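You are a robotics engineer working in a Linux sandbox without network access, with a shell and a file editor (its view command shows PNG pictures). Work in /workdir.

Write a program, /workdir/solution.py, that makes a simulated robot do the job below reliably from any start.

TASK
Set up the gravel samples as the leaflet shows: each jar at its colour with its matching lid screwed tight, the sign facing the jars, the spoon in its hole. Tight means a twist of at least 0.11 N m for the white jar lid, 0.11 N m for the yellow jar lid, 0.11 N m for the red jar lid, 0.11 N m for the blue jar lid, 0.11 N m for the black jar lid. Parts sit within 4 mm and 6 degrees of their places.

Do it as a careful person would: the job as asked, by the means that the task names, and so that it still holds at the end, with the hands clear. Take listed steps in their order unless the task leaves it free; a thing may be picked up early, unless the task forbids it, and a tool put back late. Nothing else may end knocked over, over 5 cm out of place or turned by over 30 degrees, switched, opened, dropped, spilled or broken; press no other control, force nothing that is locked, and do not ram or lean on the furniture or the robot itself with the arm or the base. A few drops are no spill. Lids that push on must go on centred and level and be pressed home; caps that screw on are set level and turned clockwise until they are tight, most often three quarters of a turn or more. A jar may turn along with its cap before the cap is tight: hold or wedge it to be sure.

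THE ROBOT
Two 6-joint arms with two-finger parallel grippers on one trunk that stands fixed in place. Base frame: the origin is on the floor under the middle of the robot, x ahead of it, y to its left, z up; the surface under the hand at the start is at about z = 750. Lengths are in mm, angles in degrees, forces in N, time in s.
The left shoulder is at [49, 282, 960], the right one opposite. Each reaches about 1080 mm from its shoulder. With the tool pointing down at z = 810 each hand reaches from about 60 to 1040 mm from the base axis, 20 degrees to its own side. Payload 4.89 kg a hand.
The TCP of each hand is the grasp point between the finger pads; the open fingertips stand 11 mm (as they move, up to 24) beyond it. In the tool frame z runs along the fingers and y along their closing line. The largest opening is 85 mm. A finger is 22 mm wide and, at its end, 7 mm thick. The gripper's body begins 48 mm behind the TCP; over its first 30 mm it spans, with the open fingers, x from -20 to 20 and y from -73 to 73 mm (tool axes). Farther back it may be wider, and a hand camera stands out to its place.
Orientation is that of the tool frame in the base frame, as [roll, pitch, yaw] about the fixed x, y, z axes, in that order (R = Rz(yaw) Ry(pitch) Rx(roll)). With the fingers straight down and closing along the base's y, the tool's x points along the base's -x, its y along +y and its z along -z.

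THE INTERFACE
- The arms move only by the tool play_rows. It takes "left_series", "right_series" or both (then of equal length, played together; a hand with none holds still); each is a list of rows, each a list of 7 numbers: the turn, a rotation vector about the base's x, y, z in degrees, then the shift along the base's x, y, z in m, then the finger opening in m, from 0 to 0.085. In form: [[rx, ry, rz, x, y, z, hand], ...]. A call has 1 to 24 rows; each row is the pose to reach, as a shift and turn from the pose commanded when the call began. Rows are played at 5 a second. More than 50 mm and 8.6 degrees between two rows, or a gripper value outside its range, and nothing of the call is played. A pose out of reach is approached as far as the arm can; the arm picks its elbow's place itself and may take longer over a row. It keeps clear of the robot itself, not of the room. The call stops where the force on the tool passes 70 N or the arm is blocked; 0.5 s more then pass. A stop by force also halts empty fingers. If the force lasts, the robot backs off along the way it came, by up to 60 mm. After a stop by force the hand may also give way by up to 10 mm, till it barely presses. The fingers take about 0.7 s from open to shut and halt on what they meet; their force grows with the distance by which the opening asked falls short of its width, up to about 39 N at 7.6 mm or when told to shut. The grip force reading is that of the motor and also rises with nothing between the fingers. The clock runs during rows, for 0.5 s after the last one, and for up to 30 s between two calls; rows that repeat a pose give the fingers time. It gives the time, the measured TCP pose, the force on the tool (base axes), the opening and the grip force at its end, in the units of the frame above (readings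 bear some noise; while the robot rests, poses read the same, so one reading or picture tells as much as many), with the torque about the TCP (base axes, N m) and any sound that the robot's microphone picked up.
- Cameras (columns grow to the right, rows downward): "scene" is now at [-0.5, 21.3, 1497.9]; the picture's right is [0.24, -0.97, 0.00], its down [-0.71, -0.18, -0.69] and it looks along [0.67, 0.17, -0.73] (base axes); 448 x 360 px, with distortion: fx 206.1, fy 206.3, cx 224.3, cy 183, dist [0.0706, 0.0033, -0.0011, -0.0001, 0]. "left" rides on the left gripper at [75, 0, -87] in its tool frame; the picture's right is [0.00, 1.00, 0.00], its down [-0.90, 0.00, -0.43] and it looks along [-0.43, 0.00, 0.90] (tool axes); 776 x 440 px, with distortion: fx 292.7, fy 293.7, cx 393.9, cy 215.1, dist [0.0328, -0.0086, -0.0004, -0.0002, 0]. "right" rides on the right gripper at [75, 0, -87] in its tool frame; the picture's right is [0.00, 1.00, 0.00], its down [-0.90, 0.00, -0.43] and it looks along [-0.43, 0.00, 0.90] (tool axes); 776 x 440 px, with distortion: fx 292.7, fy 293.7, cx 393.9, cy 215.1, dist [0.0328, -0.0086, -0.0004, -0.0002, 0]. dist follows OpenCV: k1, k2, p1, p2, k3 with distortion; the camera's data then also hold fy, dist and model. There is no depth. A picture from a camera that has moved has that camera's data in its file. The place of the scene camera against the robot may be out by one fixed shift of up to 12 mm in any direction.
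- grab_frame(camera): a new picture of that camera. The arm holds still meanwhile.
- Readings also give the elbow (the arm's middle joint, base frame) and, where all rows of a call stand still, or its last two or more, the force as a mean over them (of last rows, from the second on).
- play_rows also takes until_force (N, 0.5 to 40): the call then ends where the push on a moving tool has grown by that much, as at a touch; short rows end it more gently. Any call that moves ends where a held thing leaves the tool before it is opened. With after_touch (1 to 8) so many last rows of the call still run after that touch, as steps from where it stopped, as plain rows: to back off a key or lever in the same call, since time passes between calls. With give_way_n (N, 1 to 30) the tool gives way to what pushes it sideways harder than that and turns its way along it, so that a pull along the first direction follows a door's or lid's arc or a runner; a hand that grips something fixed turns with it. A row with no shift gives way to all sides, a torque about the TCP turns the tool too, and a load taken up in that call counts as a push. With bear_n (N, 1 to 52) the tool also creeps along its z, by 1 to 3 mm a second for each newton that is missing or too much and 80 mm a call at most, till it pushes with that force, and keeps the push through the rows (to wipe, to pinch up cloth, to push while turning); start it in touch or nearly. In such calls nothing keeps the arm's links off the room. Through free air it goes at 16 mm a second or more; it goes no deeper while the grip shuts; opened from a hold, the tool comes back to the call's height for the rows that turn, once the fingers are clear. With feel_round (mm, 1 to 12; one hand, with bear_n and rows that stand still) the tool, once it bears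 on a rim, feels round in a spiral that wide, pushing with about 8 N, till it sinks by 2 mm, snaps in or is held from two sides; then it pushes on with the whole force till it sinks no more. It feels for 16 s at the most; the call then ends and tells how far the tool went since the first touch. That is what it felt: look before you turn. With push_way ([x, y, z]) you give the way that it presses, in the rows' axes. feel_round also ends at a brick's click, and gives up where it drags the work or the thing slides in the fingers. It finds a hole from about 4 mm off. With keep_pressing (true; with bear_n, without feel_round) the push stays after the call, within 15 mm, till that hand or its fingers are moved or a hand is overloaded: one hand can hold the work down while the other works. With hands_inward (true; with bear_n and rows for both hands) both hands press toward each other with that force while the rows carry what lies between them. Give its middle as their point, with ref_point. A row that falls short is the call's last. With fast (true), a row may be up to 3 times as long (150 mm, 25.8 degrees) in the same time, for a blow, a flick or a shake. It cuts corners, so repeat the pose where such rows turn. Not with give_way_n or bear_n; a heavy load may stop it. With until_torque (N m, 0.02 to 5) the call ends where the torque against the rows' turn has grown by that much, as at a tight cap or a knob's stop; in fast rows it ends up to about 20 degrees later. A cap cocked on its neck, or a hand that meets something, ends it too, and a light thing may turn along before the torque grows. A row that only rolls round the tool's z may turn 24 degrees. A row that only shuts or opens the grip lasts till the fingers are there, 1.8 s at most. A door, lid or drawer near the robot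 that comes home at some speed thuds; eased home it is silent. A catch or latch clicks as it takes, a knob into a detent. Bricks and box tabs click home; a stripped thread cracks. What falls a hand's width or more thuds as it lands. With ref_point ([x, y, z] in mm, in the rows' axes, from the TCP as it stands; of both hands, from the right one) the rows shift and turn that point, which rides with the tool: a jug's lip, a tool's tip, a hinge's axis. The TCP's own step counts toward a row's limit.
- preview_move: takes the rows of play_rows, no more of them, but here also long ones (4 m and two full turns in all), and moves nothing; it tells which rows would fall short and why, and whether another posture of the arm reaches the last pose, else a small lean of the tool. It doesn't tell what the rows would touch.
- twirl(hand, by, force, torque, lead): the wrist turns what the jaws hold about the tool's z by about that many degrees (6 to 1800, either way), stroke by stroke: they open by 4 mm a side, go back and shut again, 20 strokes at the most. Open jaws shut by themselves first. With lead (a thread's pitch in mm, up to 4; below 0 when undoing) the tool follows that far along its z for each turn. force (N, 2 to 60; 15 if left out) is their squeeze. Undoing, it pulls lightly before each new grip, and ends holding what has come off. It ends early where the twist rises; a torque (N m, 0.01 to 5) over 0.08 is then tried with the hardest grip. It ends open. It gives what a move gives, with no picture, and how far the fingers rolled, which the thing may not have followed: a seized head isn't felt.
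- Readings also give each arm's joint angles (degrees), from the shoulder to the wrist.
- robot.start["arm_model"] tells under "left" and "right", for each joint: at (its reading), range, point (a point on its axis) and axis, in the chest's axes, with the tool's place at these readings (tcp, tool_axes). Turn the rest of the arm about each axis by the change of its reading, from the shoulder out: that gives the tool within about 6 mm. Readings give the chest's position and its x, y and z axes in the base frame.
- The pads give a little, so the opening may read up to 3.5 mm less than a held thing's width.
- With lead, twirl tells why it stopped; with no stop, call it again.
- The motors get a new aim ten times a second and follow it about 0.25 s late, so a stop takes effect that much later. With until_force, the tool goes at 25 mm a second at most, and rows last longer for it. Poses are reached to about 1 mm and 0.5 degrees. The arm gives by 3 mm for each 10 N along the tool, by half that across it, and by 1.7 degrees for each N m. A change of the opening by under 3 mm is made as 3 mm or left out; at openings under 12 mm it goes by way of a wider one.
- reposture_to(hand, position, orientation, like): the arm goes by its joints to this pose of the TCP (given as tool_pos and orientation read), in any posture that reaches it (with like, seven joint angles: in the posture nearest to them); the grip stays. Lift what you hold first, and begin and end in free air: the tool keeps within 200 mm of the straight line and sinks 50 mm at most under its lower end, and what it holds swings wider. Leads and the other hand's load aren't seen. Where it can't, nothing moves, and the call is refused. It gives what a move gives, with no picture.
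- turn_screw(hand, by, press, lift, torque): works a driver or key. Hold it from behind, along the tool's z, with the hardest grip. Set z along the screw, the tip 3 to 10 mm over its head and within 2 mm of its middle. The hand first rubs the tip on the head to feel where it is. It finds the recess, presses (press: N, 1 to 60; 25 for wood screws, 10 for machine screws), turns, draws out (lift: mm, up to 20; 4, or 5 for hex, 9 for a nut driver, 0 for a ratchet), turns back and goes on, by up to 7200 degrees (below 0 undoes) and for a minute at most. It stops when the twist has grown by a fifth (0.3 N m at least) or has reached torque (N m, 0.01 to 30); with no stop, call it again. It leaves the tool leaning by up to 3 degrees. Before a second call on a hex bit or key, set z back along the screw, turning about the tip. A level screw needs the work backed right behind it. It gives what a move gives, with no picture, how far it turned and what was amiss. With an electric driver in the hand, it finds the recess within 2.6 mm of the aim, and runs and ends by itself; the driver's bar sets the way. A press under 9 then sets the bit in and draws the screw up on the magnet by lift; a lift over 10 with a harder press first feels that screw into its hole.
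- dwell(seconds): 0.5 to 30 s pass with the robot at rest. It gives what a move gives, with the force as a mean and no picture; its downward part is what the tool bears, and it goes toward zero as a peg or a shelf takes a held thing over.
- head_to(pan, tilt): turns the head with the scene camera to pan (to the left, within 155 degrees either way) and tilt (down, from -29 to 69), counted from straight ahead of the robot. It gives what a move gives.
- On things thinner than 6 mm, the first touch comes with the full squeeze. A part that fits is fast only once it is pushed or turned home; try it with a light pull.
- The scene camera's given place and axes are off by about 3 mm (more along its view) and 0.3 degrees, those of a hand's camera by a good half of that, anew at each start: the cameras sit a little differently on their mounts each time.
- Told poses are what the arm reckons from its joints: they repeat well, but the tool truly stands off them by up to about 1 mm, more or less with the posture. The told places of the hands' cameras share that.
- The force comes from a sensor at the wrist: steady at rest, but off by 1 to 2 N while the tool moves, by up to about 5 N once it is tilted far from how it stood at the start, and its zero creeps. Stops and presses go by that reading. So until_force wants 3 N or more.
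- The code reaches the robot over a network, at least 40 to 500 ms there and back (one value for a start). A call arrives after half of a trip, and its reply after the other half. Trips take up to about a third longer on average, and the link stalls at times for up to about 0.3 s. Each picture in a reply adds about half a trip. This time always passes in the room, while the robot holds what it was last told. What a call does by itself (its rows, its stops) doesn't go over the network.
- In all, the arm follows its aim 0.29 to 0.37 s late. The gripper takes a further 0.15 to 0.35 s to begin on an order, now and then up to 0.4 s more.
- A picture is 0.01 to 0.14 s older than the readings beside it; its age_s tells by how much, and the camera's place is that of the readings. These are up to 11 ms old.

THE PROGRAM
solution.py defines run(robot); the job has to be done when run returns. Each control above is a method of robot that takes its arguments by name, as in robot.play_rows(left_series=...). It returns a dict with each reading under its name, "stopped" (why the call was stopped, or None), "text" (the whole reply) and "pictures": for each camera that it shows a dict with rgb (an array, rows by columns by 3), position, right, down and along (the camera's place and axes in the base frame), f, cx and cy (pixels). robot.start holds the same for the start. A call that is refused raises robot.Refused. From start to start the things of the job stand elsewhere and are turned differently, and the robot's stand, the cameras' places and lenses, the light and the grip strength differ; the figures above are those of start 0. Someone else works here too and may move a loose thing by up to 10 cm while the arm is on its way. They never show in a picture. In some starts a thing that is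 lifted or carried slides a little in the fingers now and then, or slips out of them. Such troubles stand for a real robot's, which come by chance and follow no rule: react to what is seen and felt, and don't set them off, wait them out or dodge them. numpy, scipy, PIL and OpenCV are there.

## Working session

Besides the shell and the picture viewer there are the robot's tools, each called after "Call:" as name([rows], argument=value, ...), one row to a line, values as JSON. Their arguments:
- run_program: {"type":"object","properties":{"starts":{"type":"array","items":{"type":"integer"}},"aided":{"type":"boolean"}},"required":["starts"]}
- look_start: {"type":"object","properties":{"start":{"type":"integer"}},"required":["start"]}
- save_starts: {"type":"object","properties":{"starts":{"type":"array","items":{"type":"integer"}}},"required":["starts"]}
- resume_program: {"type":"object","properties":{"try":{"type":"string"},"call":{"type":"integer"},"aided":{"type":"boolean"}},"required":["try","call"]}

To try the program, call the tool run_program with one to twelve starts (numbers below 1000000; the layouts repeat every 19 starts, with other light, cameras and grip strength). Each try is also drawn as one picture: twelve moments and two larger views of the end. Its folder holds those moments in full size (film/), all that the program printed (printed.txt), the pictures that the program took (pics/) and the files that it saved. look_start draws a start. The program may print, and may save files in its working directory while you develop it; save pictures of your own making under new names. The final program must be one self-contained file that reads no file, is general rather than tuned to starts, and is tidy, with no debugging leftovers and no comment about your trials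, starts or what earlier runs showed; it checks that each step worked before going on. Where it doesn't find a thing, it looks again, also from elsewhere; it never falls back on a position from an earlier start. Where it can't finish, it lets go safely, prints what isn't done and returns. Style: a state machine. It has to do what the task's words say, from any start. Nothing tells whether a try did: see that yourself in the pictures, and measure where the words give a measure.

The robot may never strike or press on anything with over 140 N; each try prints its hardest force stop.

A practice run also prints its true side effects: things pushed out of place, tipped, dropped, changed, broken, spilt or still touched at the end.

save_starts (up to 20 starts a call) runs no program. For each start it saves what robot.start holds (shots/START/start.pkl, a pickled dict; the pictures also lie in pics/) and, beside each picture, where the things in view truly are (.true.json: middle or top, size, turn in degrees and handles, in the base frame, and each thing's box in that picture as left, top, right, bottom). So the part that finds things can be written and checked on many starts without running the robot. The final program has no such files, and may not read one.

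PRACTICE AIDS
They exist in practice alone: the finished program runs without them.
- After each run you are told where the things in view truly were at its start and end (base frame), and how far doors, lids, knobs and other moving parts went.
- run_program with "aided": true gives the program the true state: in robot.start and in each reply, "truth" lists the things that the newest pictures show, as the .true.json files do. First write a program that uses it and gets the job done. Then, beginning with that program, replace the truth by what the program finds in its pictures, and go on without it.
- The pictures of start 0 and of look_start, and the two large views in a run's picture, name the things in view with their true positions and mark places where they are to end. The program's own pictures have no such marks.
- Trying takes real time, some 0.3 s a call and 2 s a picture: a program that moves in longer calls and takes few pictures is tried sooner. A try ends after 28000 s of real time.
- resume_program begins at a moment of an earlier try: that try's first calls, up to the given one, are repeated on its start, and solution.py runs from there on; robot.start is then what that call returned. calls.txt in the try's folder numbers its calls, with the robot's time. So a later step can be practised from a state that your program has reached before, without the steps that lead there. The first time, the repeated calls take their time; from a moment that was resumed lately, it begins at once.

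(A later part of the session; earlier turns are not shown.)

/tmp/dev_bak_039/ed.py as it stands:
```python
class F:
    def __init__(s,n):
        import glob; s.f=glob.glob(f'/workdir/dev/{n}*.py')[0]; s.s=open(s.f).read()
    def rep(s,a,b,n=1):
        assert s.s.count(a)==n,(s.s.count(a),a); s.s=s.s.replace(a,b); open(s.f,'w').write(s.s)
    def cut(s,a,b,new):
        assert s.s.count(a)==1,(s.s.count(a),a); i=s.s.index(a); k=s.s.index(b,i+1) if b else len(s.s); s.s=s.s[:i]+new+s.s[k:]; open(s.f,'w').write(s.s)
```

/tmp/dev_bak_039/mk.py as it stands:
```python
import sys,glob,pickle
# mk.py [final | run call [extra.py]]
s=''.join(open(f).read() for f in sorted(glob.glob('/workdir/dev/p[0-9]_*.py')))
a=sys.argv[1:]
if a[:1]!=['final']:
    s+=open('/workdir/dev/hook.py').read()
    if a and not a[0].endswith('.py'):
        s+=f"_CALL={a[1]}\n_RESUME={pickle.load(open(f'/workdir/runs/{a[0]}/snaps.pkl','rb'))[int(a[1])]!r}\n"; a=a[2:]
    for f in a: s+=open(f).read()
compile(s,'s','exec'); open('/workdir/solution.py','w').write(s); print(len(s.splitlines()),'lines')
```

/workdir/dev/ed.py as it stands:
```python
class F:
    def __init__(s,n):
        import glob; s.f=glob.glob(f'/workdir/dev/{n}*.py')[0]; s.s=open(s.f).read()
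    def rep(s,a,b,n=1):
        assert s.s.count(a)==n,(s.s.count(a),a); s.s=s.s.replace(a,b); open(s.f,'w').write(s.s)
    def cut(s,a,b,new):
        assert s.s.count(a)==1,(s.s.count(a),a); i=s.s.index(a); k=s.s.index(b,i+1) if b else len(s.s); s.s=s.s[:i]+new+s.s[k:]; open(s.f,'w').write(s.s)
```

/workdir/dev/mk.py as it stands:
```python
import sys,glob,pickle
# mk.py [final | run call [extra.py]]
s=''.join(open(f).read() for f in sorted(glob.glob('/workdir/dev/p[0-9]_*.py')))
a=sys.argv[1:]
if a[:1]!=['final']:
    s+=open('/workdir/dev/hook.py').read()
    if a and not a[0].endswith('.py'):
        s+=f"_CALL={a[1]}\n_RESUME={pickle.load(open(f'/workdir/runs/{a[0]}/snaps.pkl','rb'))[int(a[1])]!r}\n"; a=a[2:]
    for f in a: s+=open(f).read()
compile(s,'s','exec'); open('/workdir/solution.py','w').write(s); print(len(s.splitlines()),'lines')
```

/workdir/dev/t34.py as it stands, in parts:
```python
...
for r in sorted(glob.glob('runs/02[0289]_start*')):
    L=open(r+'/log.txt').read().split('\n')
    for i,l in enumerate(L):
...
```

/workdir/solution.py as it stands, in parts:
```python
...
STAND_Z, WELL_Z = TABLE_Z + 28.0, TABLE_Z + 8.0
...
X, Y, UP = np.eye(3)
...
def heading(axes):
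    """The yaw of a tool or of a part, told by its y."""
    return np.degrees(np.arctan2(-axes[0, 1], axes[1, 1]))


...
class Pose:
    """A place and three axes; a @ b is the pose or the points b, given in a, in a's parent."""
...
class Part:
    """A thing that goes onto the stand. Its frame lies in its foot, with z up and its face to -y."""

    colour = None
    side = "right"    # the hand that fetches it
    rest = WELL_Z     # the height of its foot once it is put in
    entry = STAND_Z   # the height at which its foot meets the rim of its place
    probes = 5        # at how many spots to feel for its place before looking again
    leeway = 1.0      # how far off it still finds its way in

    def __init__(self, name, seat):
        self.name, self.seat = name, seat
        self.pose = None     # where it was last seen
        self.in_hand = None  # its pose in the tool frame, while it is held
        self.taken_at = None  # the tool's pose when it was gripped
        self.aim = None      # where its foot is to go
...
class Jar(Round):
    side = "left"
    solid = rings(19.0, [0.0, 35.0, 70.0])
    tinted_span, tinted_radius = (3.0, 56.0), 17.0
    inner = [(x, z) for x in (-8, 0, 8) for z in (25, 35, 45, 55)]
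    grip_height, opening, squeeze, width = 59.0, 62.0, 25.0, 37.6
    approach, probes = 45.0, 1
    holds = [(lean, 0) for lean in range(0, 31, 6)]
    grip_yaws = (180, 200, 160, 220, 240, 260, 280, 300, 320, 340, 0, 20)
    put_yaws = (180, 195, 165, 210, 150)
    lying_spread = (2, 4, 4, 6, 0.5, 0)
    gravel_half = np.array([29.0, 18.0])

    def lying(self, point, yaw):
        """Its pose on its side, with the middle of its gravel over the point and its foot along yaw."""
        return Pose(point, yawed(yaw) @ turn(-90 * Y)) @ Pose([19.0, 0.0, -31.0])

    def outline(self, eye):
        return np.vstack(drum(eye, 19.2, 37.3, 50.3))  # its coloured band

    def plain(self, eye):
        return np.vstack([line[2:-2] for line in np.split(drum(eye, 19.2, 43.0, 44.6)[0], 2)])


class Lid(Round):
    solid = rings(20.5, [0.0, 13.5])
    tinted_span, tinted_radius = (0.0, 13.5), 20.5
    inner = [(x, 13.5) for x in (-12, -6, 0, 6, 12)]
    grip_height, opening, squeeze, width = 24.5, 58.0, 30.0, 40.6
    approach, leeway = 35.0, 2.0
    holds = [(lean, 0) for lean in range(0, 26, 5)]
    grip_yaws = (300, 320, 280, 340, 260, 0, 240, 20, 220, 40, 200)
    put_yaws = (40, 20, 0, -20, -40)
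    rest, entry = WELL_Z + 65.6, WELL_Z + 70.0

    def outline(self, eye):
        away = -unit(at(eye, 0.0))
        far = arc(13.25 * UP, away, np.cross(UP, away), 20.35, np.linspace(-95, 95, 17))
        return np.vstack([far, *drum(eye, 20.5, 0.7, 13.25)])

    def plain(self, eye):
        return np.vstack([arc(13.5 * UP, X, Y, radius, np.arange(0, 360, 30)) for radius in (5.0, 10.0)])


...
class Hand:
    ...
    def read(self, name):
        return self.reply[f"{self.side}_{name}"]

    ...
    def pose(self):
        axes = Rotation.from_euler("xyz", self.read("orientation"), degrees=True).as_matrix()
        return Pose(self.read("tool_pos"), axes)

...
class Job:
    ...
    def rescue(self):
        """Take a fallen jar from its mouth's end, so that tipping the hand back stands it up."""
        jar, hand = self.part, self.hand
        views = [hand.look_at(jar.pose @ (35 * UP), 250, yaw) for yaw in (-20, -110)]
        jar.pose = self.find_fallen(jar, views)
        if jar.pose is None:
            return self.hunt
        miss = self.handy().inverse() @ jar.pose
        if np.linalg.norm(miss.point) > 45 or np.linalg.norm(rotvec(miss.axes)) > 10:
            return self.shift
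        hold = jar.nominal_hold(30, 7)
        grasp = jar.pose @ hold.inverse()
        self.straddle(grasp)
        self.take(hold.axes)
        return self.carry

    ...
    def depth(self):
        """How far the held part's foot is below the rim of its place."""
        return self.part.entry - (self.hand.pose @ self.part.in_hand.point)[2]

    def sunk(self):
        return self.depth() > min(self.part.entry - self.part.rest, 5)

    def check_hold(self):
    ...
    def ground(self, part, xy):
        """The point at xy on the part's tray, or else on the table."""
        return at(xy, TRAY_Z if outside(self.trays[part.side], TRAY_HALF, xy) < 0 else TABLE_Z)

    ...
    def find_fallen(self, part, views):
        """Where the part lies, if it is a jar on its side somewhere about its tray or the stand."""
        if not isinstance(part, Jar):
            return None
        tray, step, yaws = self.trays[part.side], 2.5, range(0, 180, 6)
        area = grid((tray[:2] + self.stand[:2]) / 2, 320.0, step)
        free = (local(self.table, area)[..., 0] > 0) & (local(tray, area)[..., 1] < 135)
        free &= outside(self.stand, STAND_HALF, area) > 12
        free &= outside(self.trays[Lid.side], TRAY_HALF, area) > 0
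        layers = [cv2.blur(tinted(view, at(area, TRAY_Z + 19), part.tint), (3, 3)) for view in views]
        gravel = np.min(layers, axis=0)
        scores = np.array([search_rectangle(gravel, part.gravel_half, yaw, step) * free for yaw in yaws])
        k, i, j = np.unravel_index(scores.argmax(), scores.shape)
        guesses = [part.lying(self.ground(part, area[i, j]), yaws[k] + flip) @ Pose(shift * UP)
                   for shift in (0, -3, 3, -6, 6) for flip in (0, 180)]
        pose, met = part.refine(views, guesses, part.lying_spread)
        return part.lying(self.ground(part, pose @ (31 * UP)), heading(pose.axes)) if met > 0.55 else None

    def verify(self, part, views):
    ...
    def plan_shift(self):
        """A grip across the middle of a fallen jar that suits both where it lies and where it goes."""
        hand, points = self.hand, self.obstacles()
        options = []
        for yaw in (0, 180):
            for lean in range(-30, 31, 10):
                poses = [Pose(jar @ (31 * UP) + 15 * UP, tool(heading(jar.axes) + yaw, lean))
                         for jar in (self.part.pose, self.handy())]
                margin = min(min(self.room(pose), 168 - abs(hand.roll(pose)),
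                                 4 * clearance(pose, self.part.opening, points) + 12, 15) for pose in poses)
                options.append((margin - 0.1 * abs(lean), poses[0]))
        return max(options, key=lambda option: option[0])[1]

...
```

Call:
run_program(starts=[4,23,14,15,16,17,18,0], aided=true)

```text
start 4: the program ran to its end; ended at 450 s after 222 calls; force stops 0; side effects: none; picture: runs/043_start4/film.png
truly, at the start (base frame, mm): wooden sample stand middle [887.0, 109.0, 764.0], turned 120.0 degrees; white gravel jar middle [969.0, 341.0, 789.0], turned -95.0 degrees; yellow gravel jar middle [857.0, 487.0, 789.0], turned -95.0 degrees; red gravel jar middle [913.0, 414.0, 789.0], turned -95.0 degrees; blue gravel jar middle [845.0, 352.0, 789.0], turned -95.0 degrees; black gravel jar middle [981.0, 476.0, 789.0], turned -95.0 degrees; gravel sign middle [946.0, -135.0, 816.0], turned -89.0 degrees; green sample spoon middle [941.0, -238.0, 806.0], turned -89.0 degrees; white jar lid middle [797.0, -157.0, 761.0], turned -89.0 degrees; yellow jar lid middle [798.0, -225.0, 761.0], turned -89.0 degrees; red jar lid middle [866.0, -191.0, 761.0], turned -89.0 degrees; blue jar lid middle [865.0, -116.0, 761.0], turned -89.0 degrees; black jar lid middle [796.0, -89.0, 761.0], turned -89.0 degrees; lid tray middle [865.0, -156.0, 760.0], turned -89.0 degrees; jar tray middle [913.0, 414.0, 756.0], turned -95.0 degrees
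truly, at the end (base frame, mm): wooden sample stand middle [773.0, 96.0, 764.0], turned -90.0 degrees; white gravel jar middle [765.0, 193.0, 793.0], turned -149.0 degrees; yellow gravel jar middle [767.0, 143.0, 793.0], turned -57.0 degrees; red gravel jar middle [767.0, 95.0, 793.0], turned -85.0 degrees; blue gravel jar middle [768.0, 47.0, 793.0], turned -88.0 degrees; black gravel jar middle [769.0, 1.0, 793.0], turned -149.0 degrees; gravel sign middle [946.0, -135.0, 816.0], turned -89.0 degrees; green sample spoon middle [941.0, -238.0, 806.0], turned -89.0 degrees; white jar lid middle [797.0, -157.0, 761.0], turned -89.0 degrees; yellow jar lid middle [798.0, -225.0, 761.0], turned -89.0 degrees; red jar lid middle [866.0, -191.0, 761.0], turned -89.0 degrees; blue jar lid middle [865.0, -116.0, 761.0], turned -89.0 degrees; black jar lid middle [796.0, -89.0, 761.0], turned -89.0 degrees; jar tray middle [913.0, 414.0, 756.0], turned -95.0 degrees
truly, parts that move: on/off key slides from 0 (shut) to 2 (open) mm: -0 at the start, -0 to -0 on the way, -0 at the end; tare key slides from 0 (shut) to 2 (open) mm: -0 at the start, -0 to -0 on the way, -0 at the end; right near flap turns from 90 (shut) to 0 (open) degrees: 0.1 at the start, 0.1 to 0.1 on the way, 0.1 at the end
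Not done: white lid, yellow lid, red lid, blue lid, black lid, sign, spoon
t 450.1 calls 222 cpu 26

start 23: the program ran to its end; ended at 472 s after 206 calls; force stops 0; side effects: none; picture: runs/043_start23/film.png
truly, at the start (base frame, mm): wooden sample stand middle [887.0, 109.0, 764.0], turned 120.0 degrees; white gravel jar middle [969.0, 341.0, 789.0], turned -95.0 degrees; yellow gravel jar middle [857.0, 487.0, 789.0], turned -95.0 degrees; red gravel jar middle [913.0, 414.0, 789.0], turned -95.0 degrees; blue gravel jar middle [845.0, 352.0, 789.0], turned -95.0 degrees; black gravel jar middle [981.0, 476.0, 789.0], turned -95.0 degrees; gravel sign middle [946.0, -135.0, 816.0], turned -89.0 degrees; green sample spoon middle [941.0, -238.0, 806.0], turned -89.0 degrees; white jar lid middle [797.0, -157.0, 761.0], turned -89.0 degrees; yellow jar lid middle [798.0, -225.0, 761.0], turned -89.0 degrees; red jar lid middle [866.0, -191.0, 761.0], turned -89.0 degrees; blue jar lid middle [865.0, -116.0, 761.0], turned -89.0 degrees; black jar lid middle [796.0, -89.0, 761.0], turned -89.0 degrees; lid tray middle [865.0, -156.0, 760.0], turned -89.0 degrees
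truly, at the end (base frame, mm): wooden sample stand middle [770.0, 93.0, 764.0], turned -91.0 degrees; white gravel jar middle [767.0, 189.0, 793.0], turned -151.0 degrees; yellow gravel jar middle [764.0, 142.0, 793.0], turned -84.0 degrees; red gravel jar middle [877.0, 434.0, 773.0], turned 165.0 degrees; blue gravel jar middle [762.0, 47.0, 793.0], turned -91.0 degrees; black gravel jar middle [761.0, -4.0, 793.0], turned -148.0 degrees; gravel sign middle [946.0, -135.0, 816.0], turned -89.0 degrees; green sample spoon middle [941.0, -238.0, 806.0], turned -89.0 degrees; white jar lid middle [797.0, -157.0, 761.0], turned -89.0 degrees; yellow jar lid middle [798.0, -225.0, 761.0], turned -89.0 degrees; red jar lid middle [866.0, -191.0, 761.0], turned -89.0 degrees; blue jar lid middle [865.0, -116.0, 761.0], turned -89.0 degrees; black jar lid middle [796.0, -89.0, 761.0], turned -89.0 degrees; jar tray middle [913.0, 414.0, 756.0], turned -95.0 degrees
truly, parts that move: on/off key slides from 0 (shut) to 2 (open) mm: -0 at the start, -0 to -0 on the way, -0 at the end; tare key slides from 0 (shut) to 2 (open) mm: -0 at the start, -0 to -0 on the way, -0 at the end; right near flap turns from 90 (shut) to 0 (open) degrees: 0.1 at the start, 0.1 to 0.1 on the way, 0.1 at the end
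choose (red jar): the fingers shut to 25.2 mm
rescue (red jar): the left hand falls short of its aim
rescue (red jar): the left hand falls short of its aim
rescue (red jar): the left hand falls short of its aim
Not done: red jar, white lid, yellow lid, red lid, blue lid, black lid, sign, spoon
t 471.6 calls 206 cpu 29

start 14: the program ran to its end; ended at 412 s after 183 calls; force stops 0; side effects: none; picture: runs/043_start14/film.png
truly, at the start (base frame, mm): wooden sample stand middle [845.0, 151.0, 764.0], turned 16.0 degrees; white gravel jar middle [858.0, 355.0, 789.0], turned -90.0 degrees; yellow gravel jar middle [733.0, 490.0, 789.0], turned -90.0 degrees; red gravel jar middle [796.0, 422.0, 789.0], turned -90.0 degrees; blue gravel jar middle [734.0, 354.0, 789.0], turned -90.0 degrees; black gravel jar middle [857.0, 491.0, 789.0], turned -90.0 degrees; gravel sign middle [901.0, -100.0, 816.0], turned -90.0 degrees; green sample spoon middle [895.0, -202.0, 806.0], turned -90.0 degrees; white jar lid middle [752.0, -120.0, 761.0], turned -90.0 degrees; yellow jar lid middle [752.0, -188.0, 761.0], turned -90.0 degrees; red jar lid middle [820.0, -155.0, 761.0], turned -90.0 degrees; blue jar lid middle [820.0, -80.0, 761.0], turned -90.0 degrees; black jar lid middle [752.0, -52.0, 761.0], turned -90.0 degrees; jar tray middle [796.0, 422.0, 756.0], turned -90.0 degrees; lid tray middle [820.0, -120.0, 760.0], turned -90.0 degrees
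truly, at the end (base frame, mm): wooden sample stand middle [716.0, 131.0, 764.0], turned -93.0 degrees; white gravel jar middle [858.0, 355.0, 789.0], turned -90.0 degrees; yellow gravel jar middle [713.0, 189.0, 795.0], turned -93.0 degrees; red gravel jar middle [709.0, 130.0, 793.0], turned -87.0 degrees; blue gravel jar middle [734.0, 354.0, 789.0], turned -90.0 degrees; black gravel jar middle [706.0, 36.0, 793.0], turned -92.0 degrees; gravel sign middle [901.0, -100.0, 816.0], turned -90.0 degrees; green sample spoon middle [895.0, -202.0, 806.0], turned -90.0 degrees; white jar lid middle [752.0, -120.0, 761.0], turned -90.0 degrees; yellow jar lid middle [752.0, -188.0, 761.0], turned -90.0 degrees; red jar lid middle [820.0, -155.0, 761.0], turned -90.0 degrees; blue jar lid middle [820.0, -80.0, 761.0], turned -90.0 degrees; black jar lid middle [752.0, -52.0, 761.0], turned -90.0 degrees; jar tray middle [796.0, 422.0, 756.0], turned -90.0 degrees
truly, parts that move: on/off key slides from 0 (shut) to 2 (open) mm: -0 at the start, -0 to -0 on the way, -0 at the end; tare key slides from 0 (shut) to 2 (open) mm: -0 at the start, -0 to -0 on the way, -0 at the end; right near flap turns from 90 (shut) to 0 (open) degrees: 0.1 at the start, 0.1 to 0.1 on the way, 0.1 at the end
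hunt (yellow jar): too many tries
Not done: yellow jar, white jar, blue jar, white lid, yellow lid, red lid, blue lid, black lid, sign, spoon
t 412.2 calls 183 cpu 74

start 15: the program ran to its end; ended at 491 s after 219 calls; force stops 0; side effects: none; picture: runs/043_start15/film.png
truly, at the start (base frame, mm): wooden sample stand middle [754.0, 26.0, 764.0], turned 2.0 degrees; white gravel jar middle [777.0, 203.0, 789.0], turned -98.0 degrees; yellow gravel jar middle [672.0, 354.0, 789.0], turned -98.0 degrees; red gravel jar middle [724.0, 279.0, 789.0], turned -98.0 degrees; blue gravel jar middle [654.0, 219.0, 789.0], turned -98.0 degrees; black gravel jar middle [795.0, 338.0, 789.0], turned -98.0 degrees; gravel sign middle [785.0, -185.0, 816.0], turned -93.0 degrees; green sample spoon middle [772.0, -286.0, 806.0], turned -93.0 degrees; white jar lid middle [634.0, -196.0, 761.0], turned -93.0 degrees; yellow jar lid middle [630.0, -264.0, 761.0], turned -93.0 degrees; red jar lid middle [700.0, -235.0, 761.0], turned -93.0 degrees; blue jar lid middle [705.0, -160.0, 761.0], turned -93.0 degrees; black jar lid middle [639.0, -128.0, 761.0], turned -93.0 degrees; lid tray middle [702.0, -200.0, 760.0], turned -93.0 degrees; tare key middle [894.0, -365.0, 777.0], slid to -0.0 (shut 0.0, open 2.0); jar tray middle [724.0, 279.0, 756.0], turned -98.0 degrees
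truly, at the end (base frame, mm): wooden sample stand middle [618.0, 48.0, 764.0], turned -97.0 degrees; white gravel jar middle [625.0, 144.0, 793.0], turned -85.0 degrees; yellow gravel jar middle [618.0, 96.0, 793.0], turned -97.0 degrees; red gravel jar middle [613.0, 48.0, 793.0], turned -97.0 degrees; blue gravel jar middle [607.0, 2.0, 793.0], turned -96.0 degrees; black gravel jar middle [600.0, -47.0, 793.0], turned -101.0 degrees; gravel sign middle [785.0, -185.0, 816.0], turned -93.0 degrees; green sample spoon middle [772.0, -286.0, 806.0], turned -93.0 degrees; white jar lid middle [634.0, -196.0, 761.0], turned -93.0 degrees; yellow jar lid middle [630.0, -264.0, 761.0], turned -93.0 degrees; red jar lid middle [700.0, -235.0, 761.0], turned -93.0 degrees; blue jar lid middle [705.0, -160.0, 761.0], turned -93.0 degrees; black jar lid middle [639.0, -128.0, 761.0], turned -93.0 degrees; jar tray middle [724.0, 279.0, 756.0], turned -98.0 degrees; lid tray middle [702.0, -200.0, 760.0], turned -93.0 degrees; tare key middle [894.0, -365.0, 777.0], slid to -0.0 (shut 0.0, open 2.0)
truly, parts that move: tare key slides from 0 (shut) to 2 (open) mm: -0 at the start, -0 to -0 on the way, -0 at the end; on/off key slides from 0 (shut) to 2 (open) mm: -0 at the start, -0 to -0 on the way, -0 at the end
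choose (white jar): the left hand was stopped: stopped in row 8 (left hand): the held thing left the tool; the commanded pose is now the measured one
rescue (white jar): the left hand was stopped: stopped in row 4 (left hand): the held thing left the tool; the commanded pose is now the measured one
align (white jar): it slipped out of the fingers
Not done: white lid, yellow lid, red lid, blue lid, black lid, sign, spoon
t 491.3 calls 219 cpu 27

start 16: the program ran to its end; ended at 470 s after 224 calls; force stops 0; side effects: none; picture: runs/043_start16/film.png
truly, at the start (base frame, mm): wooden sample stand middle [785.0, 71.0, 764.0], turned 91.0 degrees; white gravel jar middle [771.0, 260.0, 789.0], turned -88.0 degrees; yellow gravel jar middle [643.0, 392.0, 789.0], turned -88.0 degrees; red gravel jar middle [707.0, 326.0, 789.0], turned -88.0 degrees; blue gravel jar middle [647.0, 256.0, 789.0], turned -88.0 degrees; black gravel jar middle [767.0, 396.0, 789.0], turned -88.0 degrees; gravel sign middle [736.0, -213.0, 816.0], turned -90.0 degrees; green sample spoon middle [730.0, -315.0, 806.0], turned -90.0 degrees; white jar lid middle [586.0, -233.0, 761.0], turned -90.0 degrees; yellow jar lid middle [586.0, -301.0, 761.0], turned -90.0 degrees; red jar lid middle [654.0, -268.0, 761.0], turned -90.0 degrees; blue jar lid middle [654.0, -193.0, 761.0], turned -90.0 degrees; black jar lid middle [586.0, -165.0, 761.0], turned -90.0 degrees; lid tray middle [654.0, -233.0, 760.0], turned -90.0 degrees; tare key middle [844.0, -365.0, 777.0], slid to -0.0 (shut 0.0, open 2.0); on/off key middle [853.0, -337.0, 777.0], slid to -0.0 (shut 0.0, open 2.0)
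truly, at the end (base frame, mm): wooden sample stand middle [564.0, 16.0, 764.0], turned -90.0 degrees; white gravel jar middle [557.0, 113.0, 793.0], turned -90.0 degrees; yellow gravel jar middle [557.0, 63.0, 793.0], turned -95.0 degrees; red gravel jar middle [559.0, 17.0, 793.0], turned -90.0 degrees; blue gravel jar middle [557.0, -32.0, 793.0], turned -90.0 degrees; black gravel jar middle [559.0, -81.0, 793.0], turned -98.0 degrees; gravel sign middle [736.0, -213.0, 816.0], turned -90.0 degrees; green sample spoon middle [730.0, -315.0, 806.0], turned -90.0 degrees; white jar lid middle [586.0, -233.0, 761.0], turned -90.0 degrees; yellow jar lid middle [586.0, -301.0, 761.0], turned -90.0 degrees; red jar lid middle [654.0, -268.0, 761.0], turned -90.0 degrees; blue jar lid middle [654.0, -193.0, 761.0], turned -90.0 degrees; black jar lid middle [586.0, -165.0, 761.0], turned -90.0 degrees; jar tray middle [707.0, 326.0, 756.0], turned -88.0 degrees; lid tray middle [654.0, -233.0, 760.0], turned -90.0 degrees; tare key middle [844.0, -365.0, 777.0], slid to -0.0 (shut 0.0, open 2.0)
truly, parts that move: tare key slides from 0 (shut) to 2 (open) mm: -0 at the start, -0 to -0 on the way, -0 at the end; on/off key slides from 0 (shut) to 2 (open) mm: -0 at the start, -0 to -0 on the way, -0 at the end; right near flap turns from 90 (shut) to 0 (open) degrees: 0.1 at the start, 0.1 to 0.1 on the way, 0.1 at the end; tape roll turns from 0 (shut) to 360 (open) degrees: 0 at the start, 0 to 0 on the way, 0 at the end
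Not done: white lid, yellow lid, red lid, blue lid, black lid, sign, spoon
t 470.3 calls 224 cpu 29

start 17: the program ran to its end; ended at 506 s after 225 calls; force stops 0; side effects: none; picture: runs/043_start17/film.png
truly, at the start (base frame, mm): wooden sample stand middle [758.0, -58.0, 764.0], turned 143.0 degrees; white gravel jar middle [780.0, 145.0, 789.0], turned -95.0 degrees; yellow gravel jar middle [667.0, 291.0, 789.0], turned -95.0 degrees; red gravel jar middle [724.0, 218.0, 789.0], turned -95.0 degrees; blue gravel jar middle [656.0, 155.0, 789.0], turned -95.0 degrees; black gravel jar middle [791.0, 280.0, 789.0], turned -95.0 degrees; gravel sign middle [782.0, -321.0, 816.0], turned -89.0 degrees; green sample spoon middle [778.0, -423.0, 806.0], turned -89.0 degrees; white jar lid middle [633.0, -344.0, 761.0], turned -89.0 degrees; yellow jar lid middle [634.0, -412.0, 761.0], turned -89.0 degrees; red jar lid middle [702.0, -378.0, 761.0], turned -89.0 degrees; blue jar lid middle [701.0, -303.0, 761.0], turned -89.0 degrees; black jar lid middle [632.0, -276.0, 761.0], turned -89.0 degrees; jar tray middle [724.0, 218.0, 756.0], turned -95.0 degrees; lid tray middle [701.0, -343.0, 760.0], turned -89.0 degrees; gravel sample leaflet middle [1010.0, 55.0, 883.0], turned -90.0 degrees
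truly, at the end (base frame, mm): wooden sample stand middle [622.0, -94.0, 764.0], turned -93.0 degrees; white gravel jar middle [623.0, 1.0, 793.0], turned -93.0 degrees; yellow gravel jar middle [618.0, -46.0, 793.0], turned -81.0 degrees; red gravel jar middle [615.0, -93.0, 793.0], turned -91.0 degrees; blue gravel jar middle [613.0, -141.0, 793.0], turned -93.0 degrees; black gravel jar middle [610.0, -189.0, 793.0], turned -91.0 degrees; gravel sign middle [782.0, -321.0, 816.0], turned -89.0 degrees; green sample spoon middle [778.0, -423.0, 806.0], turned -89.0 degrees; white jar lid middle [633.0, -344.0, 761.0], turned -89.0 degrees; yellow jar lid middle [634.0, -412.0, 761.0], turned -89.0 degrees; red jar lid middle [702.0, -378.0, 761.0], turned -89.0 degrees; blue jar lid middle [701.0, -303.0, 761.0], turned -89.0 degrees; black jar lid middle [632.0, -276.0, 761.0], turned -89.0 degrees; lid tray middle [701.0, -343.0, 760.0], turned -89.0 degrees; jar tray middle [724.0, 218.0, 756.0], turned -95.0 degrees; tare key middle [894.0, -465.0, 777.0], slid to -0.0 (shut 0.0, open 2.0)
truly, parts that move: tare key slides from 0 (shut) to 2 (open) mm: -0 at the start, -0 to -0 on the way, -0 at the end; on/off key slides from 0 (shut) to 2 (open) mm: -0 at the start, -0 to -0 on the way, -0 at the end; tape roll turns from 0 (shut) to 360 (open) degrees: 0 at the start, 0 to 0 on the way, 0 at the end; right near flap turns from 90 (shut) to 0 (open) degrees: 0.1 at the start, 0.1 to 0.1 on the way, 0.1 at the end
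Not done: white lid, yellow lid, red lid, blue lid, black lid, sign, spoon
t 505.5 calls 225 cpu 27

start 18: the program ran to its end; ended at 483 s after 209 calls; force stops 0; side effects: none; picture: runs/043_start18/film.png
truly, at the start (base frame, mm): wooden sample stand middle [881.0, -67.0, 764.0], turned -80.0 degrees; white gravel jar middle [822.0, 147.0, 789.0], turned -87.0 degrees; yellow gravel jar middle [691.0, 276.0, 789.0], turned -87.0 degrees; red gravel jar middle [756.0, 211.0, 789.0], turned -87.0 degrees; blue gravel jar middle [698.0, 141.0, 789.0], turned -87.0 degrees; black gravel jar middle [815.0, 282.0, 789.0], turned -87.0 degrees; gravel sign middle [836.0, -306.0, 816.0], turned -91.0 degrees; green sample spoon middle [829.0, -408.0, 806.0], turned -91.0 degrees; white jar lid middle [687.0, -325.0, 761.0], turned -91.0 degrees; yellow jar lid middle [686.0, -393.0, 761.0], turned -91.0 degrees; red jar lid middle [754.0, -361.0, 761.0], turned -91.0 degrees; blue jar lid middle [755.0, -286.0, 761.0], turned -91.0 degrees; black jar lid middle [687.0, -257.0, 761.0], turned -91.0 degrees; lid tray middle [755.0, -326.0, 760.0], turned -91.0 degrees; jar tray middle [756.0, 211.0, 756.0], turned -87.0 degrees; tare key middle [944.0, -465.0, 777.0], slid to -0.0 (shut 0.0, open 2.0)
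truly, at the end (base frame, mm): wooden sample stand middle [670.0, -75.0, 764.0], turned -91.0 degrees; white gravel jar middle [665.0, 20.0, 793.0], turned -90.0 degrees; yellow gravel jar middle [664.0, -28.0, 793.0], turned -90.0 degrees; red gravel jar middle [663.0, -74.0, 793.0], turned -90.0 degrees; blue gravel jar middle [663.0, -124.0, 793.0], turned -102.0 degrees; black gravel jar middle [663.0, -172.0, 793.0], turned -91.0 degrees; gravel sign middle [836.0, -306.0, 816.0], turned -91.0 degrees; green sample spoon middle [829.0, -408.0, 806.0], turned -91.0 degrees; white jar lid middle [687.0, -325.0, 761.0], turned -91.0 degrees; yellow jar lid middle [686.0, -393.0, 761.0], turned -91.0 degrees; red jar lid middle [754.0, -361.0, 761.0], turned -91.0 degrees; blue jar lid middle [755.0, -286.0, 761.0], turned -91.0 degrees; black jar lid middle [687.0, -257.0, 761.0], turned -91.0 degrees; lid tray middle [755.0, -326.0, 760.0], turned -91.0 degrees; jar tray middle [756.0, 212.0, 756.0], turned -87.0 degrees
truly, parts that move: tare key slides from 0 (shut) to 2 (open) mm: -0 at the start, -0 to -0 on the way, -0 at the end; on/off key slides from 0 (shut) to 2 (open) mm: -0 at the start, -0 to -0 on the way, -0 at the end; tape roll turns from 0 (shut) to 360 (open) degrees: 0 at the start, 0 to 0 on the way, 0 at the end; right near flap turns from 90 (shut) to 0 (open) degrees: 0.1 at the start, 0.1 to 0.1 on the way, 0.1 at the end
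Not done: white lid, yellow lid, red lid, blue lid, black lid, sign, spoon
t 483.1 calls 209 cpu 31

start 0: the program ran to its end; ended at 503 s after 243 calls; force stops 0; side effects: none; picture: runs/043_start0/film.png
truly, at the start (base frame, mm): wooden sample stand middle [695.0, 45.0, 764.0], turned -4.0 degrees; white gravel jar middle [728.0, 270.0, 789.0], turned -85.0 degrees; yellow gravel jar middle [592.0, 394.0, 789.0], turned -85.0 degrees; red gravel jar middle [660.0, 332.0, 789.0], turned -85.0 degrees; blue gravel jar middle [605.0, 258.0, 789.0], turned -85.0 degrees; black gravel jar middle [715.0, 405.0, 789.0], turned -85.0 degrees; gravel sign middle [751.0, -150.0, 816.0], turned -90.0 degrees; green sample spoon middle [745.0, -252.0, 806.0], turned -90.0 degrees; white jar lid middle [602.0, -170.0, 761.0], turned -90.0 degrees; yellow jar lid middle [602.0, -238.0, 761.0], turned -90.0 degrees; red jar lid middle [670.0, -205.0, 761.0], turned -90.0 degrees; blue jar lid middle [670.0, -130.0, 761.0], turned -90.0 degrees; black jar lid middle [602.0, -102.0, 761.0], turned -90.0 degrees; lid tray middle [670.0, -170.0, 760.0], turned -90.0 degrees; tare key middle [844.0, -315.0, 777.0], slid to -0.0 (shut 0.0, open 2.0); on/off key middle [853.0, -287.0, 777.0], slid to -0.0 (shut 0.0, open 2.0)
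truly, at the end (base frame, mm): wooden sample stand middle [671.0, 84.0, 764.0], turned -87.0 degrees; white gravel jar middle [661.0, 181.0, 793.0], turned -87.0 degrees; yellow gravel jar middle [663.0, 131.0, 793.0], turned -97.0 degrees; red gravel jar middle [666.0, 85.0, 793.0], turned -91.0 degrees; blue gravel jar middle [669.0, 36.0, 793.0], turned -87.0 degrees; black gravel jar middle [672.0, -11.0, 793.0], turned -87.0 degrees; gravel sign middle [751.0, -150.0, 816.0], turned -90.0 degrees; green sample spoon middle [745.0, -252.0, 806.0], turned -90.0 degrees; white jar lid middle [602.0, -170.0, 761.0], turned -90.0 degrees; yellow jar lid middle [602.0, -238.0, 761.0], turned -90.0 degrees; red jar lid middle [670.0, -205.0, 761.0], turned -90.0 degrees; blue jar lid middle [670.0, -130.0, 761.0], turned -90.0 degrees; black jar lid middle [602.0, -102.0, 761.0], turned -90.0 degrees; jar tray middle [660.0, 332.0, 756.0], turned -85.0 degrees; lid tray middle [670.0, -170.0, 760.0], turned -90.0 degrees; tare key middle [844.0, -315.0, 777.0], slid to -0.0 (shut 0.0, open 2.0)
truly, parts that move: tare key slides from 0 (shut) to 2 (open) mm: -0 at the start, -0 to -0 on the way, -0 at the end; on/off key slides from 0 (shut) to 2 (open) mm: -0 at the start, -0 to -0 on the way, -0 at the end
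shift (yellow jar): the left hand was stopped: stopped in row 5 (left hand): the held thing left the tool; the commanded pose is now the measured one
Not done: white lid, yellow lid, red lid, blue lid, black lid, sign, spoon
t 503.2 calls 243 cpu 30
```

```bash
cd /workdir; awk '/== insert yellow/{f=1} f{print; n++} n>24{exit}' runs/043_start14/log.txt | cut -c1-330; echo; grep -B3 '^!!' runs/043_start23/log.txt | cut -c1-400 | head -11; echo;  grep -H feel_round runs/043_*/log.txt | sed 's/ l 3r.*}//; s/\/log.txt//; s/runs.043_//; s/ M \[[^]]*\]//; s/the left tool went since the first touch://; s/stopped in row 3 (left hand): //' | cut -c1-150
```

```text
== insert yellow jar call 94 t202.2
  95 t205.9 l 13r [  0.2  -0.2  -0.    1.4  -3.7 -55.1  25. ] {'until_force': 5} > [714.3 180.5 850.1] [-179.8    0.1   87.1] F [ 0.2  0.6 -1.6] M [-0.08, 0.05, 0.01] w 38.1 24.8 
  96 t207.1 l 2r [ 0.   0.   0.   0.6 -0.2  0.  25. ]  > [715.5 180.7 850.2] [-179.8    0.2   87.1] F [-0.2 -0.1 -1.2] M [0.01, -0.01, 0.02] w 38.1 25.1 
  97 t208.2 l 2r [ 0.   0.   0.  -0.4 -0.3  0.  25. ]  > [715.4 180.7 850.2] [-179.8    0.1   87.1] F [-0.2 -0.3 -1.4] M [0.04, 0.0, 0.02] w 38.1 24.9 
  98 t209.3 l 2r [ 0.   0.   0.  -0.3 -0.4  0.  25. ]  > [714.7 179.3 849.9] [-179.8    0.2   87.1] F [-0.2  0.4 -1.3] M [-0.05, -0.01, 0.02] w 38.1 25.1 
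  99 t211.7 l 20r [  0.   0.   0.   0.   0. -39.  25.] {'until_force': 4} > [714.8 179.4 837. ] [-179.8    0.2   87.1] F [-0.4  0.3  0.2] M [-0.04, -0.02, 0.03] w 38.1 25.3 stopped in row 9 (left hand): TOUCH; the commanded pose now lies on the row's line, as far along as the tool got
   MOVED wooden sample stand [717.0, 135.0, 764.0] -> [716.0, 131.0, 764.0] -93.0 -> -93.0 tilt 0
   MOVED red gravel jar [711.0, 134.0, 793.0] -> [709.0, 130.0, 793.0] -90.0 -> -87.0 tilt 0
   MOVED black gravel jar [706.0, 40.0, 793.0] -> [706.0, 36.0, 793.0] -93.0 -> -92.0 tilt 0
  100 t229.0 l 3r [ 0.  0.  0.  0.  0.  0. 25.] {'bear_n': 8, 'feel_round': 4, 'push_way': [0, 0, -1]} > [712.4 183.6 828.8] [179.9   0.1  86.9] F [-1.5  1.5  5. ] M [-0.17, 0.06, -0.02] w 38.1 24.3 the left tool went since the first touch: [-2.2, 4.1, -7.8]
== release yellow jar call 100 t229.0
  101 t230.1 l 2r [ 0.   0.   0.   0.   0.   1.7 25. ]  > [712.5 183.4 829. ] [-180.    -0.1   87. ] F [-1.1  2.7  2.9] M [-0.05, 0.07, 0.0] w 38.1 24.7 
  102 t232.3 l 3r [ 0.   0.   0.   0.   0.   0.  50.6]  > [712.4 183.5 828.9] [179.9  -0.1  87. ] F [ 0.3  0.  -0.6] M [-0.01, 0.04, -0.01] w 51.2 0.1 
  103 t234.6 l 8r [ 0.   0.   0.   0.   0.  80.  50.6]  > [712.5 182.9 908.5] [179.9  -0.1  87. ] F [ 0.1  0.3 -0.4] M [-0.02, 0.04, -0.01] w 51.2 0.0 
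== check yellow jar call 103 t234.6
  104 look right
   STAND met 0.93 [715.2 131.2 -92.2] err [-0.8  0.2  0.8]
   FIT yellow jar 2 met 0.18 [711.1 179.4 792.9] d [-0.  -0.  -0.1] [-0. -0.  0.] err [-1.9 -9.6 -2.1] tilt 60
  105 t237.9 r 12r [ -15.9   37.9  -43.4  -41.9 -471.9   -5.2   85. ]  > [ 539.4 -419.6 1003.6] [ 180.     0.  -179.9] F [ 0.2  0.2 -1. ] M [-0.02, 0.04, -0.02] w 85.1 0.0 
  106 t241.4 l 14r [-31.  -21.5  73.2 -85.3  22.5  38.4  85. ]  > [627.3 205.7 946.9] [-179.9   35.   162.7] F [0.4 1.  0.8] M [-0.07, 0.14, -0.06] w 84.8 0.0 
  107 look left
   STAND met 0.88 [714.2 129.7 -92.8] err [-1.8 -1.3  0.2]
   FIT yellow jar 2 met 0.30 [710.7 178.2 794.3] d [-0.2  0.1  1.3] [-0. -0.  0.] err [ -2.3 -10.8  -0.7] tilt 60
== hunt yellow jar call 107 t241.4
  108 t243.8 l 7r [  2.2  20.   22.1  83.7 207.7  54.2  85. ]  > [ 711.2  413.4 1001.4] [-179.8   15.  -174.9] F [-0.3  0.5  0.5] M [-0.05, -0.01, 0.01] w 84.8 0.0 

  147 t331.9 l 1r [ 0.  0.  0.  0.  0.  0. 62.]  > [913.2 411.  832.6] [ 179.9    0.  -142.9] F [ 0.9  0.1 -0.4] M [-0.01, 0.11, 0.03] w 62.0 0.0 
  148 t334.6 l 9r [ -0.1  -0.1  -0.1   0.    0.5 -44.6  62. ] {'until_force': 5} > [913.3 411.3 788.3] [ 179.9    0.  -142.9] F [0.9 0.1 0.1] M [-0.01, 0.11, 0.03] w 62.0 0.0 
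  149 t336.6 l 3r [ 0.  0.  0.  0.  0.  0. 25.]  > [913.4 411.2 788.4] [ 179.9    0.  -143. ] F [1.2 0.3 0.3] M [-0.04, 0.16, 0.03] w 25.2 0.0 
!!  Trouble the fingers shut to 25.2 mm
!!  Trouble the fingers shut to 25.2 mm
--
   FIT red jar 10 met 0.91 [876.  433.6 773.4] d [ 0.4 -2.1 61.2] [-176.9   -0.     0. ] err [-1.  -0.4  0.4] tilt 90
  175 t401.0 l 22r [ 35.3  65.  147.3 -79.   26.1  -9.2  62. ]  > [795.  448.8 919.2] [-179.4  -52.9 -127.6] F [-0.7  1.  -1.6] M [-0.23, 0.1, 0.15] w 62.0 0.1 
  176 t403.2 l 8r [ -6.5   3.2  22.2  86.9   7.6 -94.2  62. ]  > [867.  455.8 844.6] [-179.   -60.  -105.3] F [ 0.4 -0.3 -0.4] M [0.04, 0.14, -0.06] w 62.0 0.1 left hand out of reach, approached as far as the arm can: row 7 (row 7: joint 3 at its end (1 is at the shoulder); short by 25.0 mm and 0.0 degrees)
!!  Trouble the left hand falls short of its aim
--

start0:  62 t138.1 > [671.6 -15.6 817.1] [-179.9    0.    92.9] F [ 0.  -0.6  1.2] w 38.0 38.6  [0.4, 0.5, -18.9] it sank and bears again, or is held 
start0:  82 t174.6 > [669.4  33.1 816.8] [-179.6   -0.1   93.2] F [-0.2 -0.7  1.2] w 38.0 38.2  [-1.0, 1.1, -19.8] it sank and bears again, or is held
start0:  102 t209.8 > [665.7  82.8 817.8] [-179.8    0.2   93.3] F [-0.4 -0.3  1.1] w 38.0 38.9  [0.7, 1.1, -18.5] it sank and bears again, or is held
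start0:  119 t239.9 > [661.5 178.4 817.1] [-180.     0.1   93.4] F [ 0.2 -0.7  1. ] w 38.0 38.5  [-0.2, 0.8, -18.6] it sank and bears again, or is hel
start14:  59 t129.8 > [712.5  37.3 817.1] [-179.8   -0.2   89.8] F [ 0.   0.6 -0.1] w 38.1 23.9  [0.8, 0.4, -19.1] it sank and bears again, or is held
start14:  76 t175.9 > [711.3 133.1 816.5] [179.9  -0.1  89.2] F [-1.1  4.   5.7] w 38.1 25.0  [0.6, -0.2, -0.1]
start14:  100 t229.0 > [712.4 183.6 828.8] [179.9   0.1  86.9] F [-1.5  1.5  5. ] w 38.1 24.3  [-2.2, 4.1, -7.8]
start15:  97 t203.4 > [614.6  48.6 816.9] [-179.7    0.1   83.7] F [0.  0.4 1.2] w 38.0 32.9  [-0.1, 0.5, -19.1] it sank and bears again, or is held f
start15:  115 t251.8 > [617.9  95.3 817.2] [179.7  -0.1  83.2] F [1.4 3.  6. ] w 38.0 32.6  [0.1, -0.4, 0.0]
start16:  65 t138.3 > [557.6 -31.4 816.4] [-179.9    0.8   89.5] F [-0.4 -0.3  1.3] w 38.1 20.0  [-0.3, 1.5, -19.2] it sank and bears again, or is hel
start16:  84 t172.4 > [559.4  18.2 816.9] [180.   -0.2  89.4] F [ 0.4 -0.3  0.7] w 38.1 19.6  [-0.5, 0.8, -18.9] it sank and bears again, or is held f
start16:  104 t208.0 > [558.2  63.4 818.3] [-179.9    0.1   89.5] F [-0.1 -0.3  0.7] w 38.1 20.4  [0.1, -0.3, -19.2] it sank and bears again, or is he
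start17:  61 t156.5 > [ 615.  -189.9  817. ] [179.9  -0.3  90.9] F [ 0.6 -1.   6.7] w 38.1 45.0  [-0.1, 0.3, -0.5]
start17:  102 t245.6 > [614.7 -95.  817.5] [179.7   0.2  88. ] F [ 0.7 -3.3  5.2] w 38.1 44.9  [-0.4, -0.1, 0.0]
start17:  122 t282.3 > [622.8  -0.7 817.9] [-179.7    0.    86.9] F [-0.3 -0.2  0.2] w 38.1 44.9  [0.1, 0.4, -18.8] it sank and bears again, or is hel
start18:  58 t136.3 > [ 665.2 -173.7  816.7] [-179.8    0.2   89.2] F [ 0.  -0.4  0.8] w 38.0 42.6  [-0.4, -0.4, -18.8] it sank and bears again, or is
start18:  91 t203.4 > [666.4 -29.8 816.9] [-179.5   -0.2   89.5] F [-0.6 -0.2  1. ] w 38.0 42.5  [-1.2, -0.9, -18.9] it sank and bears again, or is he
start18:  111 t256.0 > [665.3  19.8 817.3] [179.8   0.1  89.8] F [0.8 0.7 6. ] w 38.0 42.4  [0.1, -0.4, 0.0]
start23:  95 t221.7 > [764.2 142.1 817.6] [179.4  -0.1  90.8] F [ 6.3 -0.4  6.9] w 37.6 20.9  [-0.5, 0.4, -0.4]
start23:  115 t260.6 > [767.  189.  817.2] [-179.9    5.8   88.6] F [1.1 0.4 0.6] w 37.6 21.2  [-0.3, 0.6, -18.7] it sank and bears again, or is held 
start4:  63 t134.3 > [767.6   0.2 817.4] [-179.9   12.1   90. ] F [ 0.4 -0.2  1.8] w 37.6 30.2  [0.8, 0.3, -19.0] it sank and bears again, or is held 
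start4:  82 t167.8 > [767.4  45.  817.3] [-180.     0.    90.5] F [0.  0.4 1. ] w 38.1 29.6  [-0.2, 0.7, -18.6] it sank and bears again, or is held fr
start4:  102 t202.5 > [766.6  92.4 818.5] [-179.9    0.2   90.5] F [ 1.1 -0.1  1. ] w 38.1 29.5  [-0.1, -0.3, -18.7] it sank and bears again, or is he
```

```bash
cd /workdir && python3 - <<'E'
exec(open('dev/ed.py').read())
f=F('p5')
f.rep('''    probes = 5        # at how many''','''    plunge = 5.0      # how far below that rim its foot has to be before it is let go
    probes = 5        # at how many''')
f.rep('''    approach, probes = 45.0, 1
''','''    approach, probes, plunge = 45.0, 1, 15.0
''')
f.rep('''    rest, entry = WELL_Z + 65.6, WELL_Z + 70.0
''','''    rest, entry, plunge = WELL_Z + 65.6, WELL_Z + 70.0, 4.4
''')
f.rep('''    gravel_half = np.array([29.0, 18.0])
''','''    gravel_middle, gravel_half = 31.0 * UP, np.array([29.0, 18.0])
''')
f.rep('''@ Pose([19.0, 0.0, -31.0])''','''@ Pose(19.0 * X - self.gravel_middle)''')
f=F('p7')
f.rep('''        return self.depth() > min(self.part.entry - self.part.rest, 5)
''','''        return self.depth() > self.part.plunge
''')
f.rep('''        return part.lying(self.ground(part, pose @ (31 * UP)), heading(pose.axes)) if met > 0.55 else None
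''','''        if met < 0.55:
            return None
        return part.lying(self.ground(part, pose @ part.gravel_middle), heading(pose.axes))
''')
f.rep('''Pose(jar @ (31 * UP) + 15 * UP''','''Pose(jar @ Jar.gravel_middle + 15 * UP''')
f.rep('''jar.pose @ (35 * UP), 250''','''jar.pose @ jar.gravel_middle, 250''')
E
python3 dev/mk.py final; awk 'length>110' solution.py; diff /tmp/solution_039.py solution.py | grep -c '^[<>]'; grep -n 'truth\|open(\|pickle' solution.py; python3 -c "import solution"; rm -rf /tmp/dev_bak_044; cp -r dev /tmp/dev_bak_044; cp solution.py /tmp/solution_044.py
```

```text
1578 lines
146
```

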